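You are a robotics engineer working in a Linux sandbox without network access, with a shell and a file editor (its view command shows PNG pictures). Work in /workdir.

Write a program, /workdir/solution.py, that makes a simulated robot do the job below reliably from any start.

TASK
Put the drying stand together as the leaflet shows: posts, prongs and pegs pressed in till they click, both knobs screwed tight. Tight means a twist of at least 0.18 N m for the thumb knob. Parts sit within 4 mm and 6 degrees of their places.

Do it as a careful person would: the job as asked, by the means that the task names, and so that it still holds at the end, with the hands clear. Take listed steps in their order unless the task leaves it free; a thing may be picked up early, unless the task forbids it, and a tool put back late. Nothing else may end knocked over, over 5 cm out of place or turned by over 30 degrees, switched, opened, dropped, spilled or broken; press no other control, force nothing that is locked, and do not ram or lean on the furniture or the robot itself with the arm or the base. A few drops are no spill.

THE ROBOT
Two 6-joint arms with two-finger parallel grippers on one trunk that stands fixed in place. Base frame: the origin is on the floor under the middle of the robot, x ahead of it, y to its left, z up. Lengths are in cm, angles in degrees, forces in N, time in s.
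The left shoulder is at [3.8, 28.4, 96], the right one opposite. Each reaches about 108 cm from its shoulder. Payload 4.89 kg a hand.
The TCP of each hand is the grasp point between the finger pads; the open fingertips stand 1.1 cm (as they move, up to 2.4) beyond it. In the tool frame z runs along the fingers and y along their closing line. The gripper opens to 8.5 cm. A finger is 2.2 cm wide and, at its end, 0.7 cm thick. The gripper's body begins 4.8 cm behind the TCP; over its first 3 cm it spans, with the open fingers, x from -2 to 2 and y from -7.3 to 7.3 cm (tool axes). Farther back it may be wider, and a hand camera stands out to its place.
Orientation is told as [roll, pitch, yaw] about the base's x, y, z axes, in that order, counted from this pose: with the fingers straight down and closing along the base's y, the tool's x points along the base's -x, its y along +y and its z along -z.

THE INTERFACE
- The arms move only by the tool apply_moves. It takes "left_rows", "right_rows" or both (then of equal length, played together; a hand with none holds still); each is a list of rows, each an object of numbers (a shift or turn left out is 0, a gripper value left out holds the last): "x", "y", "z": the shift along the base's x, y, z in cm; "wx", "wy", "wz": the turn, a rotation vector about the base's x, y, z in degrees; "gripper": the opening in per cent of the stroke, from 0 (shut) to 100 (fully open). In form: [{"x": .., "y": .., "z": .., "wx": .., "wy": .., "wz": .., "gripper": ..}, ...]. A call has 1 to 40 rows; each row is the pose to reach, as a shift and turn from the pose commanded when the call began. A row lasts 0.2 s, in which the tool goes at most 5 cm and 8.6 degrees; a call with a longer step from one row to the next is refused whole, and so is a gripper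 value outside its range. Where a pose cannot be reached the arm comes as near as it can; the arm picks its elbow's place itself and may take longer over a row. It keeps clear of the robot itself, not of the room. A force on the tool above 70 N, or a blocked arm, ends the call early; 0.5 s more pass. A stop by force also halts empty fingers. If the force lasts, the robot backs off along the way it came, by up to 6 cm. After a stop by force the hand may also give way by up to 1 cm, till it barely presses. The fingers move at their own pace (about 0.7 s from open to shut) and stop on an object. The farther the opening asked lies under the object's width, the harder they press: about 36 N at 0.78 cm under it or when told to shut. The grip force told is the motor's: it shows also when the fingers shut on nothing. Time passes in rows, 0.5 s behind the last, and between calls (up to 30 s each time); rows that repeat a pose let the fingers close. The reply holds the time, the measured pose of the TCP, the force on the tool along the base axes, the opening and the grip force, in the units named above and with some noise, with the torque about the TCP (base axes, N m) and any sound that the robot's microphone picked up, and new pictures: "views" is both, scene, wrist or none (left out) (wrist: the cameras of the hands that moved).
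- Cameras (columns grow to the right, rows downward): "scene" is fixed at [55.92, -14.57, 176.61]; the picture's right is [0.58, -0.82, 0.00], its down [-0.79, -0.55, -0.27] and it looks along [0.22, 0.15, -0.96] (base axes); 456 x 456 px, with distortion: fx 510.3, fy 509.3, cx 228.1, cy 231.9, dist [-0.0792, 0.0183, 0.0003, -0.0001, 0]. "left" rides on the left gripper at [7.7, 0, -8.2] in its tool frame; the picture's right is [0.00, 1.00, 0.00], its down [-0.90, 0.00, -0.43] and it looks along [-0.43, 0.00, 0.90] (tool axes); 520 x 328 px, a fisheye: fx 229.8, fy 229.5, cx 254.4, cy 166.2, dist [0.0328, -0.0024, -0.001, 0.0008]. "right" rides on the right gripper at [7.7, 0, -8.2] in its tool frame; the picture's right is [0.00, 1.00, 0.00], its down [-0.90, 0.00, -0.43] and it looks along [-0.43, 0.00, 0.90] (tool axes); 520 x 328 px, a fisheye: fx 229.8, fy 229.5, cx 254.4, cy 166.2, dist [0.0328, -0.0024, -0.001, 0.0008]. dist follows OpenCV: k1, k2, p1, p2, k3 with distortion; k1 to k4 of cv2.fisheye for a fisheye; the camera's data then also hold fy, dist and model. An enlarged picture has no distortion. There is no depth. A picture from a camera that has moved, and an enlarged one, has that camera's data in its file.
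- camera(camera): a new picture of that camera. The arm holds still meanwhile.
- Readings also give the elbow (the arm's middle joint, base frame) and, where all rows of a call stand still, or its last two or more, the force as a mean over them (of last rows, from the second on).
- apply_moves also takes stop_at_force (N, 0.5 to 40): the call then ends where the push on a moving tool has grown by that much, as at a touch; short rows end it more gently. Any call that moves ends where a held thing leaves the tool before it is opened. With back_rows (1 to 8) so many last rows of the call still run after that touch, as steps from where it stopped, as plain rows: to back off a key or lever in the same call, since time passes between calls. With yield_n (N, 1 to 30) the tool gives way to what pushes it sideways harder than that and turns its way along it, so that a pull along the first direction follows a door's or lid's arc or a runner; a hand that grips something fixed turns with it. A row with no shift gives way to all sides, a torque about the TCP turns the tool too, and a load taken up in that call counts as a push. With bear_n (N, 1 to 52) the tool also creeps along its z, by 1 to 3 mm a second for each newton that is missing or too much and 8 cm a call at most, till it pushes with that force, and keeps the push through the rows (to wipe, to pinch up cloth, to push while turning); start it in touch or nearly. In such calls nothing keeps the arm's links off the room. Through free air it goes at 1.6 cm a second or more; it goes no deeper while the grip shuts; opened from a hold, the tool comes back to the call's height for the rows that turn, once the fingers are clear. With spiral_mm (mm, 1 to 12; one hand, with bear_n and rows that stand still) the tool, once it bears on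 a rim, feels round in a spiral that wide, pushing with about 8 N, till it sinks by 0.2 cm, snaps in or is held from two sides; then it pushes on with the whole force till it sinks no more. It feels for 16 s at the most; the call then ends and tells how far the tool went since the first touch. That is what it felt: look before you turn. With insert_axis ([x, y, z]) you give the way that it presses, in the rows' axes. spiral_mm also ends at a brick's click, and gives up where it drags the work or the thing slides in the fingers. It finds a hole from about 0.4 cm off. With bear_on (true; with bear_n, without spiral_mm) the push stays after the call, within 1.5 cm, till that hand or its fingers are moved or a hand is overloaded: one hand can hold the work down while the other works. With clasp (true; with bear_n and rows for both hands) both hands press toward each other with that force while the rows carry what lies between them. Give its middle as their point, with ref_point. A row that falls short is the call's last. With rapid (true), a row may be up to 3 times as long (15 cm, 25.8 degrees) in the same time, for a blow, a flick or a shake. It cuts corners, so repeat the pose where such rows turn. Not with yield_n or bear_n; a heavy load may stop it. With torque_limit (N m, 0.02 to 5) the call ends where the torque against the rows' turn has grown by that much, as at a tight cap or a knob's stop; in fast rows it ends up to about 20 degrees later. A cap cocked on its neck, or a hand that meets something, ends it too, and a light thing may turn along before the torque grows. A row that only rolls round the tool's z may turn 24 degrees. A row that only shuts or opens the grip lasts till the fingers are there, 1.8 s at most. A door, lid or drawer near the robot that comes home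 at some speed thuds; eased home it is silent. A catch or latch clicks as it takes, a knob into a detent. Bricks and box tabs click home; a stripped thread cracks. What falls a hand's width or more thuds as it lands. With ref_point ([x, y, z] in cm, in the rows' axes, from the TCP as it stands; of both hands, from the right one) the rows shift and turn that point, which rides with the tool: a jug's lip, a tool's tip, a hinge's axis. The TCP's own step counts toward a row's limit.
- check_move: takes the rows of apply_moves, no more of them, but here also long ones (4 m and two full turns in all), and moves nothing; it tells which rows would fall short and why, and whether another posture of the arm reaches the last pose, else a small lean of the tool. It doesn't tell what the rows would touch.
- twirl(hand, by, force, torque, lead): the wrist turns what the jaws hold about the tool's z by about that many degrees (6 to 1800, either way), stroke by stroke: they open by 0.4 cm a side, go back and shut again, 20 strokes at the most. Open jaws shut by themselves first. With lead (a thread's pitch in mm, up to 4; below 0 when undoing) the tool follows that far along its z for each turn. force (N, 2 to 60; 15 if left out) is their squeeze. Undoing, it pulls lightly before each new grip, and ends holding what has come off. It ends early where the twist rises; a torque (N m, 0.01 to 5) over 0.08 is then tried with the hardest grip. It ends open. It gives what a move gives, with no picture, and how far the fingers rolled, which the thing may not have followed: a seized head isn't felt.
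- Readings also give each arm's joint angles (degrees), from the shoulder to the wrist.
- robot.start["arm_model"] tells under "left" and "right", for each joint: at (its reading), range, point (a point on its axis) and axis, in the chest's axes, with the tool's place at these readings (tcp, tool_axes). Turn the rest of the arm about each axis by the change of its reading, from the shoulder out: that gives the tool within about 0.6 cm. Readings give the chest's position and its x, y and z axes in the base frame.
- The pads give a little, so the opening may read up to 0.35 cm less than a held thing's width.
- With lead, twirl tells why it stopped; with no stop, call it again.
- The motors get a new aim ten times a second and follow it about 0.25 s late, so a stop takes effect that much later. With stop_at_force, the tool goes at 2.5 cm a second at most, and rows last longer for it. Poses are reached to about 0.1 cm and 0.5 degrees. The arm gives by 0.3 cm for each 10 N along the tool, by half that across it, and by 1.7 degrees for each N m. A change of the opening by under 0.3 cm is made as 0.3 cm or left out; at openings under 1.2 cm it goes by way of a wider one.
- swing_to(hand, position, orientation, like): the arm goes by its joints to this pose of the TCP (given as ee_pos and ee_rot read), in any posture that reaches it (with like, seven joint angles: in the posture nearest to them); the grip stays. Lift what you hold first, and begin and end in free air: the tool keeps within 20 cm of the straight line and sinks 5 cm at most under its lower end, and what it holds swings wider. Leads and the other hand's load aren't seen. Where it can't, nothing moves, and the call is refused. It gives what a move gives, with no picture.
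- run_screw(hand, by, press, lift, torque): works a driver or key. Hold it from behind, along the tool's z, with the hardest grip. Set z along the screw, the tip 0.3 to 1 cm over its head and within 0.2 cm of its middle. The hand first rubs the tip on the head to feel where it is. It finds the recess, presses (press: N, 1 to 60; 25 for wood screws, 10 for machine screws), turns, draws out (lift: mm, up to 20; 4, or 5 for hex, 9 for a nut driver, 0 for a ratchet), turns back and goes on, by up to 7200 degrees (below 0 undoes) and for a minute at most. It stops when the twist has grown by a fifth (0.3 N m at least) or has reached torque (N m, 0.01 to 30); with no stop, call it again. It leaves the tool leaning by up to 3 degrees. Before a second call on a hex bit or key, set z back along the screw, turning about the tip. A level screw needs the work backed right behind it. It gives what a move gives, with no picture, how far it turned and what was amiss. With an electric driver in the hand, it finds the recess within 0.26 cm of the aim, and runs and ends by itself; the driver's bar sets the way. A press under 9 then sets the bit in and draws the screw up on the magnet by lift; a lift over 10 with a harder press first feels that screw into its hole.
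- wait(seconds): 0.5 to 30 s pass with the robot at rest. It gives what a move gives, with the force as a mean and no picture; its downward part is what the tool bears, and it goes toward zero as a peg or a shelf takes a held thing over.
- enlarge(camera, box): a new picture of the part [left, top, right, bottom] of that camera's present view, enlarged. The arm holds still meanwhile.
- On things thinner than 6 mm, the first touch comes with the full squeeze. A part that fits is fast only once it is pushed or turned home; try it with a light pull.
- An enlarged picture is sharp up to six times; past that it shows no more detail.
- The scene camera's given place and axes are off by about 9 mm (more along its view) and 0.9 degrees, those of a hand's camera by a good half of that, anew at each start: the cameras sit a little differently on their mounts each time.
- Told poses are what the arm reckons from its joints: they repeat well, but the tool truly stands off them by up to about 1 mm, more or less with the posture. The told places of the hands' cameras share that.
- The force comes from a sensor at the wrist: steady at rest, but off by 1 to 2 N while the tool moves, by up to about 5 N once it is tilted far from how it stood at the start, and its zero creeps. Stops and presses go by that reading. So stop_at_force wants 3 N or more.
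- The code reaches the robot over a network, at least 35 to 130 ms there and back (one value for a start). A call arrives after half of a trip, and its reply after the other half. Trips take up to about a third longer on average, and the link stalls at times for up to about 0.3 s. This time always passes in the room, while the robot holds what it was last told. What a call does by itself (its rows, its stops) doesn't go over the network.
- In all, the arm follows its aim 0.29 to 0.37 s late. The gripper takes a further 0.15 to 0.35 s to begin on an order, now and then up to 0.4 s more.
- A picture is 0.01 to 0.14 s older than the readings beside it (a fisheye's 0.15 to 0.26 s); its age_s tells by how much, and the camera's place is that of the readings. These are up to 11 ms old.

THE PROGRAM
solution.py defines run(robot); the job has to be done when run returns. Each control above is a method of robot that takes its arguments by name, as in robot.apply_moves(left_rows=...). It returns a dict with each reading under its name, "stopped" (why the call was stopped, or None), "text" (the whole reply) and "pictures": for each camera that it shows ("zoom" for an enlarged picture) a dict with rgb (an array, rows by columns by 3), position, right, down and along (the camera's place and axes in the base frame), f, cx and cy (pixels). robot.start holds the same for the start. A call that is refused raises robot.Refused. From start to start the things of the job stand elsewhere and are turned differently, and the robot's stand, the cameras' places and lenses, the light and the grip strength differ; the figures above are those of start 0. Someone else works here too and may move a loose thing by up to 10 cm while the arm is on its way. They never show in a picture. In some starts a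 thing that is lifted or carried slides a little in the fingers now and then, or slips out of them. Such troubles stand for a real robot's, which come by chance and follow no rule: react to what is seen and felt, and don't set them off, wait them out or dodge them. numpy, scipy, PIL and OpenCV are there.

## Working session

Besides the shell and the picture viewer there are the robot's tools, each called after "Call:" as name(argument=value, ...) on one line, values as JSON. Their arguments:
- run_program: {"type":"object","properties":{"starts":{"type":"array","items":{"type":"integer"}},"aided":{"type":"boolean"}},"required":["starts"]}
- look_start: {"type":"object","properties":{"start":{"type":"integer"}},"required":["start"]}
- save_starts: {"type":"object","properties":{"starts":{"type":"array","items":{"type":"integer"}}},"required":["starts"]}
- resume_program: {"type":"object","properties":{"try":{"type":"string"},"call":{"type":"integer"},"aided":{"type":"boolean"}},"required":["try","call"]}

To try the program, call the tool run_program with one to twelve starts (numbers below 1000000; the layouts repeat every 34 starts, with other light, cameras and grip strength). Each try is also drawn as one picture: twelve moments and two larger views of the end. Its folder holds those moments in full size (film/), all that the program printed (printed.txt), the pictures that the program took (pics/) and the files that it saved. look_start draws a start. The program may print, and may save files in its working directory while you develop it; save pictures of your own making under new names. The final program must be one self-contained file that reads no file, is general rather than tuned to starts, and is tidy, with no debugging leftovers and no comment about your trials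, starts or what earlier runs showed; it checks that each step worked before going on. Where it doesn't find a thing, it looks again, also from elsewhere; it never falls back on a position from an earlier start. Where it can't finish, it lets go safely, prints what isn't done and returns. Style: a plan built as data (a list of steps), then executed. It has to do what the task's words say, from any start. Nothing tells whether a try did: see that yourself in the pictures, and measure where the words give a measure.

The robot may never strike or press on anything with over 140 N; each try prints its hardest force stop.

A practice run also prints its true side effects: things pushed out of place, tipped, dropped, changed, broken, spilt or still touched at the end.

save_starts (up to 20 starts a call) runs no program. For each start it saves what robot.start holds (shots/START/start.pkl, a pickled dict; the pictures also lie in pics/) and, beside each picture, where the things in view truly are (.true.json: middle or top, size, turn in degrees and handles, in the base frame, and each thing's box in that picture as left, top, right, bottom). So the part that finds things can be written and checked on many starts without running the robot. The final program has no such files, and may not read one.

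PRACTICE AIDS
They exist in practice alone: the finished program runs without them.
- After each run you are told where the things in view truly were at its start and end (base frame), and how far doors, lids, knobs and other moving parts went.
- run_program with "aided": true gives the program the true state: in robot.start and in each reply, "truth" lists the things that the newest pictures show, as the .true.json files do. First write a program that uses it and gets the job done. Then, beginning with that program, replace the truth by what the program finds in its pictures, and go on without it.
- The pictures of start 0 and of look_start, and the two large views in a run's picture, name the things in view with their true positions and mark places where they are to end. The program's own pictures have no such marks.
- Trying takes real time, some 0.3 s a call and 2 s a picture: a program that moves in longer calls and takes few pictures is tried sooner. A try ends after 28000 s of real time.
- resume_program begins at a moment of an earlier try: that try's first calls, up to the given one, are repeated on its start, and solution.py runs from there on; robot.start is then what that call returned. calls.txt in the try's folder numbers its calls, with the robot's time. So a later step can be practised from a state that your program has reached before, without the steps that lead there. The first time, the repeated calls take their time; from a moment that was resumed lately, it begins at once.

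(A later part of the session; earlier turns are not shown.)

View /workdir/pics/sheet.png

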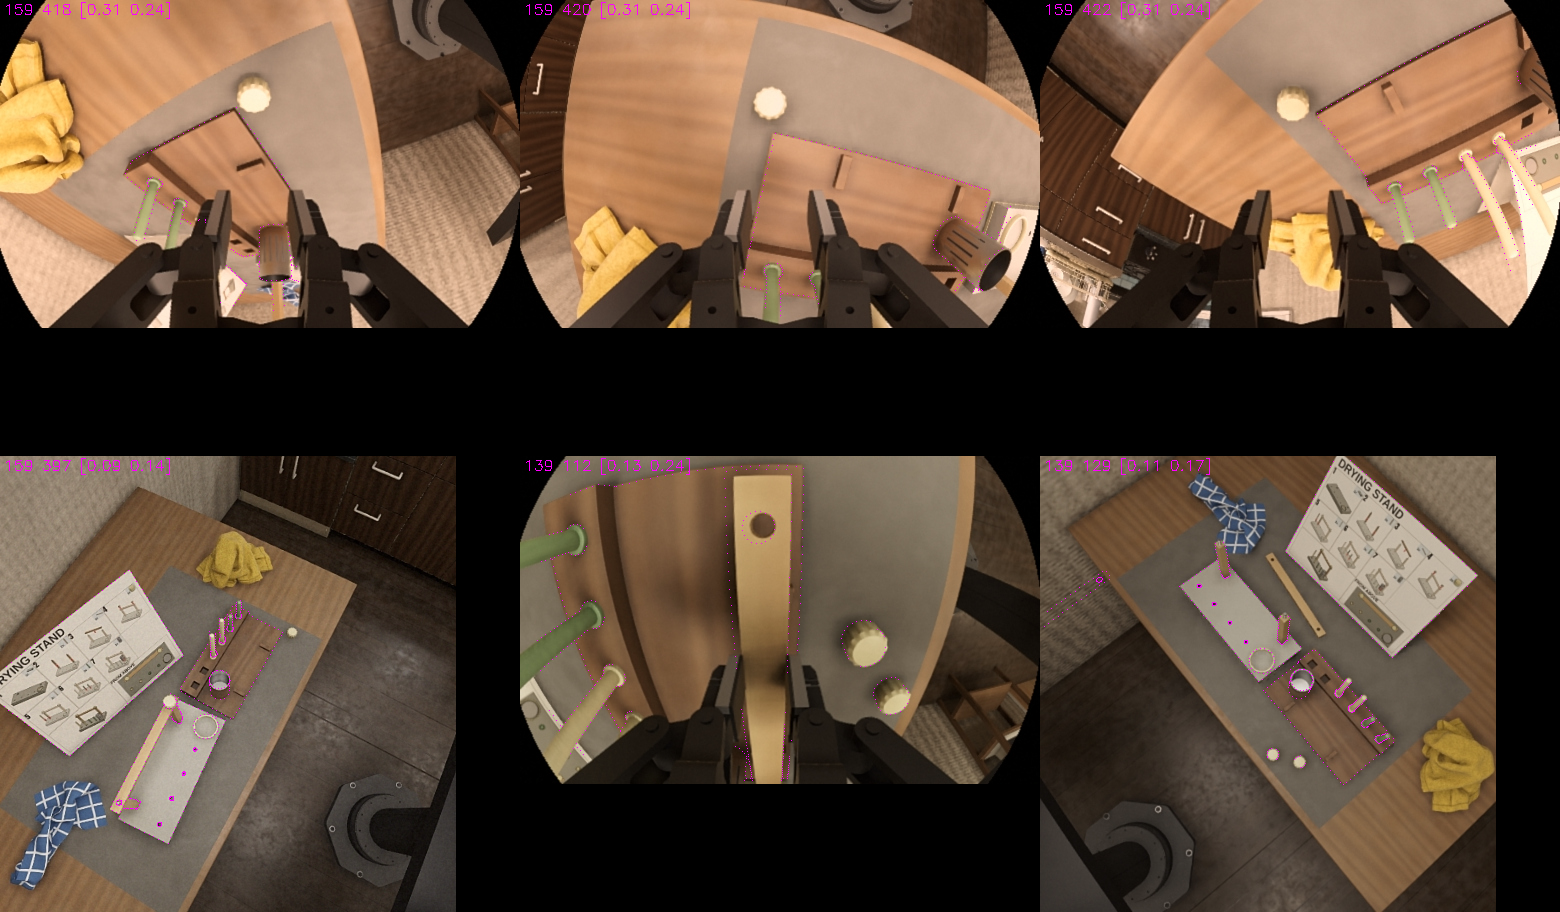

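```bash
cd /workdir; wc -l src/*.py; cat src/10_geometry.py src/20_things.py src/30_arm.py
```

```text
   169 src/10_geometry.py
   142 src/20_things.py
   141 src/30_arm.py
   340 src/40_planning.py
   352 src/50_vision.py
   177 src/60_body.py
   137 src/70_cell.py
   318 src/75_finding.py
   216 src/80_handling.py
   236 src/85_fitting.py
   110 src/90_plan.py
    41 src/dev_drop.py
    98 src/dev_rec.py
    55 src/exp_core.py
  2532 total
"""Assemble the drying stand in the order of its leaflet.

Every thing is a small solid model.  The models are found in the pictures by colour and fitted
to their edges; they also serve as the obstacles for planning grips and paths.  Lengths are in
cm, angles in degrees, forces in N, and poses are 4 x 4 matrices in the robot's base frame.
"""
import itertools
import re
from dataclasses import dataclass, field, replace
from functools import cached_property
from typing import Callable

import cv2
import numpy as np
from scipy import ndimage
from scipy.optimize import least_squares
from scipy.spatial.transform import Rotation

# ---------------------------------------------------------------------------- geometry

UP = np.array([0.0, 0.0, 1.0])
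TOOL_DOWN = np.diag([-1.0, 1.0, -1.0, 1.0])


def pose(shift=(0, 0, 0), turn=(0, 0, 0)):
    """The pose with this shift and this rotation vector."""
    result = np.eye(4)
    result[:3, :3] = cv2.Rodrigues(np.radians(np.asarray(turn, float)))[0]
    result[:3, 3] = shift
    return result


def yawed(angle):
    return pose(turn=(0, 0, angle))


def inverse(frame):
    return np.linalg.inv(frame)


def place(frame, points):
    """Points given in a frame (or in each of many frames), told in the base frame."""
    points = np.asarray(points, float)
    if frame.ndim == 2:
        return points @ frame[:3, :3].T + frame[:3, 3]
    return points @ frame[:, :3, :3].transpose(0, 2, 1) + frame[:, None, :3, 3]


def shifted(frame, shift):
    result = np.array(frame)
    result[..., :3, 3] += shift
    return result


def turned(frame, turn, about):
    """A frame after a turn about a point."""
    return pose(about, turn) @ pose(-np.asarray(about)) @ frame


def turn_between(start, end):
    """The rotation vector that takes one frame's axes to another's."""
    change = end[..., :3, :3] @ np.swapaxes(start[..., :3, :3], -1, -2)
    return Rotation.from_matrix(change).as_rotvec(degrees=True)


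def length(vector):
    return np.linalg.norm(vector, axis=-1)


def unit(vector):
    return vector / np.maximum(length(vector), 1e-9)[..., None]


def lean(frame):
    """The angle of a frame's z axis from the vertical."""
    return np.degrees(np.arccos(np.clip(frame[2, 2], -1, 1)))


def heading(frame):
    """How far a frame is turned about the vertical; one that lies counts as rolled about its x."""
    if 45 < lean(frame) < 135:
        return np.degrees(np.arctan2(frame[0, 2], -frame[1, 2]))
    return np.degrees(np.arctan2(frame[1, 0], frame[0, 0]))


def circle(x, y, z, radius, count=32):
    angle = np.arange(count) * 2 * np.pi / count
    return np.c_[x + radius * np.cos(angle), y + radius * np.sin(angle), np.full(count, z)]


def rectangle(x, y, z, half_x, half_y):
    return np.array([(x + a * half_x, y + b * half_y, z)
                     for a, b in ((1, 1), (-1, 1), (-1, -1), (1, -1))])


def grid(x_range, y_range, step):
    """Level shifts that fill two ranges."""
    x, y = np.meshgrid(np.arange(x_range[0], x_range[1] + 1e-6, step),
                       np.arange(y_range[0], y_range[1] + 1e-6, step))
    return np.c_[x.ravel(), y.ravel(), np.zeros(x.size)]


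@dataclass(eq=False)
class Solid:
    """A convex piece: its corners for the cameras, and a box or cylinder for collisions."""
    corners: np.ndarray
    frame: np.ndarray
    half: np.ndarray
    is_round: bool
    colour: str = None

    def at(self, frame):
        return Solid(place(frame, self.corners), frame @ self.frame, self.half, self.is_round,
                     self.colour)

    def distance(self, points):
        beyond = np.abs((points - self.frame[:3, 3]) @ self.frame[:3, :3])
        if self.is_round:
            beyond = np.c_[np.hypot(beyond[:, 0], beyond[:, 1]), beyond[:, 2]] - self.half[1:]
        else:
            beyond -= self.half
        return length(np.maximum(beyond, 0)) + np.minimum(beyond.max(axis=1), 0)

    def entry(self, eye, rays):
        """How far each ray from the eye runs before it meets this solid; infinite if it misses."""
        eye, rays = (eye - self.frame[:3, 3]) @ self.frame[:3, :3], rays @ self.frame[:3, :3] + 1e-9
        ends = np.sort([(-self.half - eye) / rays, (self.half - eye) / rays], axis=0)
        enter, leave = ends[0].max(axis=1), ends[1].min(axis=1)
        if self.is_round:
            square = (rays[:, :2] ** 2).sum(axis=1)
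            closest = -(rays[:, :2] @ eye[:2]) / square
            chord = closest ** 2 - (eye[:2] @ eye[:2] - self.half[0] ** 2) / square
            chord = np.sign(chord) * np.sqrt(np.abs(chord))
            enter, leave = np.maximum(enter, closest - chord), np.minimum(leave, closest + chord)
        return np.where((enter < leave) & (leave > 0), enter, np.inf)


def box(x, y, z, colour=None):
    """The box that spans these three ranges."""
    spans = np.array([x, y, z], float)
    return Solid(np.array(list(itertools.product(*spans))), pose(spans.mean(axis=1)),
                 np.abs(spans[:, 1] - spans[:, 0]) / 2, False, colour)


def lathe(profile, colour=None, x=0.0, y=0.0):
    """The round solid with this convex profile of (height, radius) pairs."""
    heights, radii = np.array(profile, float).T
    corners = np.vstack([circle(x, y, z, radius) for z, radius in profile])
    half = np.array([radii.max(), radii.max(), np.ptp(heights) / 2])
    return Solid(corners, pose((x, y, heights.min() + half[2])), half, True, colour)


def clearance(points, radii, solids, enough=3.0):
    """For each row of spheres, its least distance to the solids, up to what is enough."""
    flat = points.reshape(-1, 3)
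    radii = np.broadcast_to(radii, points.shape[:-1]).ravel()
    least = np.full(len(flat), enough)
    reach = radii + enough
    x, y, z = flat.T.copy()
    for solid in solids:
        middle = solid.frame[:3, 3]
        extent = np.abs(solid.frame[:3, :3]) @ solid.half
        near = np.flatnonzero(z - reach < middle[2] + extent[2])
        near = near[np.abs(x[near] - middle[0]) - reach[near] < extent[0]]
        near = near[np.abs(y[near] - middle[1]) - reach[near] < extent[1]]
        if len(near):
            least[near] = np.minimum(least[near], solid.distance(flat[near]) - radii[near])
    return least.reshape(points.shape[:-1]).min(axis=-1)


# ---------------------------------------------------------------------------- the things

TABLE, TABLE_EDGE = 74.0, 61.0
BASE_TOP, SOCKET_DEPTH, PIN_LENGTH, POST_HEIGHT, RAIL_HEIGHT = 3.5, 2.7, 1.5, 17.0, 1.2
BOARD_TOP, RIDGE_TOP, BLOCK_TOP = 0.8, 1.8, 2.6
SOCKETS = [(12.0, 4.6), (-12.0, 4.6)]
PRONG_HOLES = [(-13.8, -3.0), (-7.0, -3.0)]
PEG_HOLES = [(-0.2, -3.0), (6.6, -3.0)]
RING, RING_HEIGHT = (13.2, -3.0), 0.8


@dataclass(eq=False)
class Shape:
    """A kind of thing.  Its frame has the origin at the middle of its foot and z up.

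    width is what the fingers span, and lying how far it leans when it rests on its side.
    """
    name: str
    solids: list
    width: float = 0.0
    symmetry: int = 1
    lying: float = 90.0
    holes: list = field(default_factory=list)
    rims: list = field(default_factory=list)
    spheres: np.ndarray = None

    @cached_property
    def height(self):
        return max(solid.corners[:, 2].max() for solid in self.solids)

    @cached_property
    def core(self):
        """Points that lie well inside the thing."""
        if self.spheres is not None:
            return self.spheres[:, :3]
        body = self.solids[0]
        return place(body.frame, grid((-0.8, 0.8), (-0.8, 0.8), 0.2) * body.half)

    @cached_property
    def girth(self):
        """About how long the thing's outline is."""
        return 2 * np.ptp(np.vstack([solid.corners for solid in self.solids]), axis=0).sum()


def column(low, high, radius):
    """Spheres that cover an upright rod."""
    heights = np.linspace(low + 0.6 * radius, high - 0.6 * radius,
                          int((high - low) / radius / 1.2) + 1)
    return np.array([(0, 0, z, 1.1 * radius) for z in heights])


def slab(half_x, half_y, height, colour):
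    """A box that is recognised by its top face."""
    return [box((-half_x, half_x), (-half_y, half_y), (0, height - 0.02)),
            box((-half_x, half_x), (-half_y, half_y), (height - 0.02, height), colour)]


def rod(name, height, pin, colour):
    solids = [lathe([(2.0, 0.65), (height - 0.3, 0.65), (height, 0.48)], colour),
              lathe([(PIN_LENGTH, 0.9), (1.56, 0.95), (1.9, 0.95), (2.0, 0.85)], colour),
              lathe([(0, 0.53 * pin), (0.45, pin), (PIN_LENGTH, pin)], colour)]
    spheres = np.vstack([column(0, PIN_LENGTH, pin), [(0, 0, 1.7, 1.0)], column(2, height, 0.65)])
    slope = np.degrees(0.3 / (height - 2.2))
    return Shape(name, solids, width=1.3, symmetry=0, lying=90 + slope, spheres=spheres)


POST = Shape("post", [box((-0.9, 0.9), (-0.9, 0.9), (0, POST_HEIGHT), "wood"),
                      lathe([(POST_HEIGHT, 0.4), (19, 0.4)])],
             width=1.8, symmetry=4,
             spheres=np.vstack([column(0.3, POST_HEIGHT, 1.1), column(POST_HEIGHT, 19, 0.45)]))
STUD = Shape("stud", [lathe([(POST_HEIGHT, 0.4), (19, 0.4)], "steel")])
PRONG = rod("prong", 15.0, 0.5, "cream")
PEG = rod("peg", 9.5, 0.4, "green")
RODS = (POST, PRONG, PEG)
RAIL = Shape("rail", slab(14, 1.1, RAIL_HEIGHT, "wood"),
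             width=2.2, symmetry=2, holes=[circle(x, 0, RAIL_HEIGHT, 0.56) for x in (-12, 12)],
             spheres=np.array([(x, y, 0.6, 0.8) for x in np.linspace(-13.4, 13.4, 25)
                               for y in (-0.5, 0.5)]))
RAIL_ON_EDGE = Shape("rail", slab(14, 0.6, 2.2, "wood"), width=1.2, symmetry=2,
                     spheres=np.array([(x, 0, z, 0.8) for x in np.linspace(-13.4, 13.4, 25)
                                       for z in (0.6, 1.6)]))
KNOB = Shape("knob", [lathe([(0, 1.41), (1.6, 1.46), (2.0, 1.26)], "cream")], width=3.0, symmetry=0,
             holes=[circle(0, 0, 0, 0.45)],
             spheres=np.c_[circle(0, 0, 1.0, 0.55, 6), np.full(6, 1.15)])
HOLDER = Shape("holder", [lathe([(0, 2.7), (8.8, 2.7)], "steel")], width=5.4, symmetry=0,
               rims=[circle(0, 0, 8.8, 2.58)],
               spheres=np.vstack([np.c_[circle(0, 0, z, 1.7, 10), np.full(10, 1.15)]
                                  for z in np.linspace(0.9, 7.9, 6)]))
BASE = Shape("base", slab(17, 7, BASE_TOP, "white")
             + [lathe([(BASE_TOP, 3.2), (BASE_TOP + RING_HEIGHT, 3.2)], "cream", *RING)],
             holes=[rectangle(*at, BASE_TOP, 0.94, 0.94) for at in SOCKETS]
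             + [circle(*at, BASE_TOP, 0.54) for at in PRONG_HOLES]
             + [circle(*at, BASE_TOP, 0.44) for at in PEG_HOLES])
BOARD = Shape("board", [box((-15.4, 15.4), (-8.5, 8.25), (0, BOARD_TOP), "board"),
                        box((-15.4, 15.4), (3.0, 8.25), (BOARD_TOP, BLOCK_TOP), "board")]
              + [box((x - 0.5, x + 0.5), (-8.0, -4.6), (BOARD_TOP, RIDGE_TOP)) for x in (-8, 8)])
BOARD_SLOTS = [(shape, pose((x, 5.2, z))) for shape, x, z in (
    (POST, -12.5, 0.8), (POST, -7.5, 0.8), (PRONG, -2.5, 1.1), (PRONG, 2.5, 1.1),
    (PEG, 7.5, 1.1), (PEG, 12.5, 1.1))]
STOCKED_BOARD = Shape("board", BOARD.solids + [solid.at(slot) for shape, slot in BOARD_SLOTS
                                              for solid in shape.solids])
LEAFLET = Shape("leaflet", [solid.at(pose((0, 0, 0.6), (-30, 0, 0))) for solid in (
    box((-21, 21), (0, 0.1), (0, 29.7), "white"), box((-19, 19), (0.2, 6), (2, 27)))]
                + [box((-21, 21), (15, 22), (0, 26))])
ROOM = [box((TABLE_EDGE, 140), (-110, 110), (0, TABLE)), box((122, 140), (-110, 110), (0, 200)),
        box((20, 140), (-110, -82), (0, 200)), box((-25, 22), (-50, 50), (0, 90))]


@dataclass(eq=False)
class Thing:
    """A thing on the table; while it is held it has a grip, once it is in place a seat on the base."""
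    shape: Shape
    pose: np.ndarray
    grip: np.ndarray = None
    seat: np.ndarray = None

    @property
    def is_loose(self):
        return self.seat is None and self.grip is None

    @property
    def solids(self):
        return [solid.at(self.pose) for solid in self.shape.solids]

    @property
    def middle(self):
        return place(self.pose, (0, 0, self.shape.height / 2))

    @property
    def hinge(self):
        """The point, in its own frame, that the thing would turn about."""
        if self.grip is None:
            return self.shape.height / 2 * UP
        return place(self.grip, (0, 0, 0.5))


def resting(shape, level, yaw, roll=0):
    """The pose in which a thing, rolled about its x axis, lies on a level, its middle over the origin."""
    frame = yawed(yaw) @ pose(turn=(roll, 0, 0)) @ pose(-shape.height / 2 * UP)
    lowest = min(place(frame, solid.corners)[:, 2].min() for solid in shape.solids)
    return shifted(frame, (level - lowest) * UP)

# ---------------------------------------------------------------------------- the robot's shape

HANDS = ("left", "right")
SHOULDER = np.array([6.0, 42.0, 96.0])
UPPER_ARM, FOREARM, WRIST_OFFSET, WRIST_LINK, TOOL_LENGTH = 42.5, 39.2, 13.4, 10.0, 24.21
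JOINT_LOW = np.array([-60.0, -45.0, 13.0, -30.0, 25.0, -171.0])
JOINT_HIGH = np.array([80.0, 100.0, 150.0, 230.0, 155.0, 171.0])
STROKE = 8.5
PAD_LENGTH, PAD_HALF_WIDTH = 3.75, 1.1
CAMERA = np.array([7.7, 0.0, -8.2])
MIRROR = np.diag([1.0, -1.0, 1.0, 1.0])


def outward_to(hand, point):
    """The level direction from a hand's shoulder to a point."""
    return unit((point - SHOULDER * (1, 1 if hand == "left" else -1, 1)) * (1, 1, 0))


def arm_plane(swing):
    """The outward and the sideways direction of the left arm's plane."""
    cos, sin, zero = np.cos(swing), np.sin(swing), np.zeros_like(swing)
    return np.stack([cos, -sin, zero], -1), np.stack([sin, cos, zero], -1)


def in_plane(angle, outward):
    return np.sin(angle)[:, None] * outward + np.cos(angle)[:, None] * UP


def forward(hand, joints):
    """The tool poses of these joint angles, and the centres of the arm's collision spheres."""
    q = np.radians(np.atleast_2d(joints)).T
    outward, side = arm_plane(q[0])
    elbow = SHOULDER + UPPER_ARM * in_plane(q[1], outward)
    wrist = elbow + FOREARM * in_plane(q[1] + q[2], outward)
    pitch = q[1] + q[2] - q[3] + np.pi / 2
    link = in_plane(pitch, outward)
    knee = wrist - WRIST_OFFSET * side
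    hub = knee + WRIST_LINK * link
    z = np.sin(q[4])[:, None] * in_plane(pitch + np.pi / 2, outward) - np.cos(q[4])[:, None] * side
    x = -np.cos(q[5])[:, None] * link + np.sin(q[5])[:, None] * np.cross(z, link)
    tools = np.tile(np.eye(4), (len(x), 1, 1))
    tools[:, :3] = np.stack([x, np.cross(z, x), z, hub + TOOL_LENGTH * z], -1)
    centres = np.stack([elbow + share * (wrist - elbow) for share in np.linspace(0, 1, 7)]
                       + [elbow - 7 * side, elbow - 15 * side, wrist + 3 * side, wrist - 7 * side,
                          knee, knee - 3 * link, knee + 5 * link, hub, hub - 3 * z, hub + 4 * z], 1)
    if hand == "right":
        return MIRROR @ tools @ MIRROR, centres * (1, -1, 1)
    return tools, centres


ARM_RADII = np.array([7.5, 6, 6, 6, 6, 6, 6, 7.5, 7.5, 6, 6, 6, 6, 6, 5.5, 5.5, 5.2])


def solve(hand, tools):
    """The elbow-up joint angles for these tool poses; NaN where a pose is out of reach."""
    tools = np.asarray(tools).reshape(-1, 4, 4)
    if hand == "right":
        tools = MIRROR @ tools @ MIRROR
    x, z = tools[:, :3, 0], tools[:, :3, 2]
    hub = tools[:, :3, 3] - TOOL_LENGTH * z - SHOULDER
    with np.errstate(invalid="ignore"):
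        swing = -np.arctan2(hub[:, 1], hub[:, 0]) - np.arcsin(WRIST_OFFSET / length(hub[:, :2]))
        outward, side = arm_plane(swing)
        pitch = np.arctan2(-z[:, 2], (z * outward).sum(1))
        link = in_plane(pitch, outward)
        wrist = hub - WRIST_LINK * link
        out, high = (wrist * outward).sum(1), wrist[:, 2]
        bend = np.arccos((out ** 2 + high ** 2 - UPPER_ARM ** 2 - FOREARM ** 2)
                         / (2 * UPPER_ARM * FOREARM))
        lift = np.arctan2(out, high) - np.arctan2(FOREARM * np.sin(bend),
                                                  UPPER_ARM + FOREARM * np.cos(bend))
        roll = np.arctan2((x * np.cross(z, link)).sum(1), -(x * link).sum(1))
        return np.degrees(np.stack([swing, lift, bend, lift + bend + np.pi / 2 - pitch,
                                    np.arccos(-(z * side).sum(1)), roll], 1))


def in_range(joints):
    pitch = joints[..., 1] + joints[..., 2] - joints[..., 3] + 90
    return (((joints >= JOINT_LOW) & (joints <= JOINT_HIGH)).all(axis=-1)
            & (pitch > 10) & (pitch < 145))


def knuckle(gap):
    """Where a finger's linkage ends, as (y, z) in the tool frame."""
    y = 0.77 + gap / 2
    return y, np.sqrt(5.75 ** 2 - (y - 1.32) ** 2) - 7.75


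def fingertip(gap):
    return knuckle(gap)[1] + 4.45


def hand_spheres(gap):
    """Rows of (x, y, z, radius) that cover the hand at this opening."""
    y, z = knuckle(gap)
    tip = fingertip(gap)
    finger = [(x, gap / 2 + 0.35, tip - back, 0.45)
              for x in (-0.75, 0, 0.75) for back in (0.35, 1.1, 1.9, 2.7, 3.4)]
    finger += [(x, y + out, z + ahead, 0.95) for x in (-0.7, 0.7)
               for out, ahead in ((0.2, 0), (0.9, -0.3), (1.8, -0.65))]
    finger += [(x, y + 0.2, z + 1.0, 0.7) for x in (-0.6, 0.6)]
    finger += [(x, y + share * (1.32 - y) + 0.2, z + share * (-7.75 - z), 0.9)
               for x in (-1.3, 1.3) for share in (0.05, 0.3, 0.55)]
    outer = np.array([5.6 + 0.13 * gap, -7.0 - 0.2 * (gap - 3)])
    finger += [(x, *(outer + share * (np.array([y + 1.8, z - 0.65]) - outer)), 1.1)
               for x in (-0.5, 0.5) for share in (0, 0.25, 0.5, 0.75)]
    finger += [(x, across, -6.2, 1.5) for x in (-0.9, 0.9) for across in (0.8, 2.4)]
    finger += [(0, 4.0, -8.2, 2.0), (0, 1.8, -8.3, 3.0)]
    finger = np.array(finger)
    body = [(0, 0, -11, 4.4), (0, 0, -14, 4.6), (0, 0, -17, 4.8), (5.5, 0, -11.5, 2.2),
            (8.4, 0, -9.7, 2.9)]
    return np.vstack([finger, finger * (1, -1, 1, 1), body])


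def hand_clearance(tools, spheres, solids):
    return clearance(place(tools, spheres[:, :3]), spheres[:, 3], solids)


def arm_clearance(hand, joints, spheres, solids):
    """The clearance of the arm and of the spheres that ride on its tool; -9 if out of range."""
    result = np.full(len(joints), -9.0)
    good = in_range(joints)
    if good.any():
        tools, centres = forward(hand, joints[good])
        result[good] = np.minimum(hand_clearance(tools, spheres, solids),
                                  clearance(centres, ARM_RADII, solids))
    return result


def arm_solids(hand, tool):
    """An arm that stands still, as an obstacle for the other one."""
    centres = np.vstack([forward(hand, solve(hand, tool))[1][0],
                         place(tool, [(0, 0, -12), (0, 0, -4), CAMERA])])
    return [box(*np.c_[centre - 7.5, centre + 7.5]) for centre in centres]


def tool_pose(position, azimuth, tilt):
    """The tool leaning by tilt, its fingers pointing down and toward azimuth."""
    return pose(position, (0, 0, azimuth)) @ pose(turn=(0, -tilt, 0)) @ TOOL_DOWN
```

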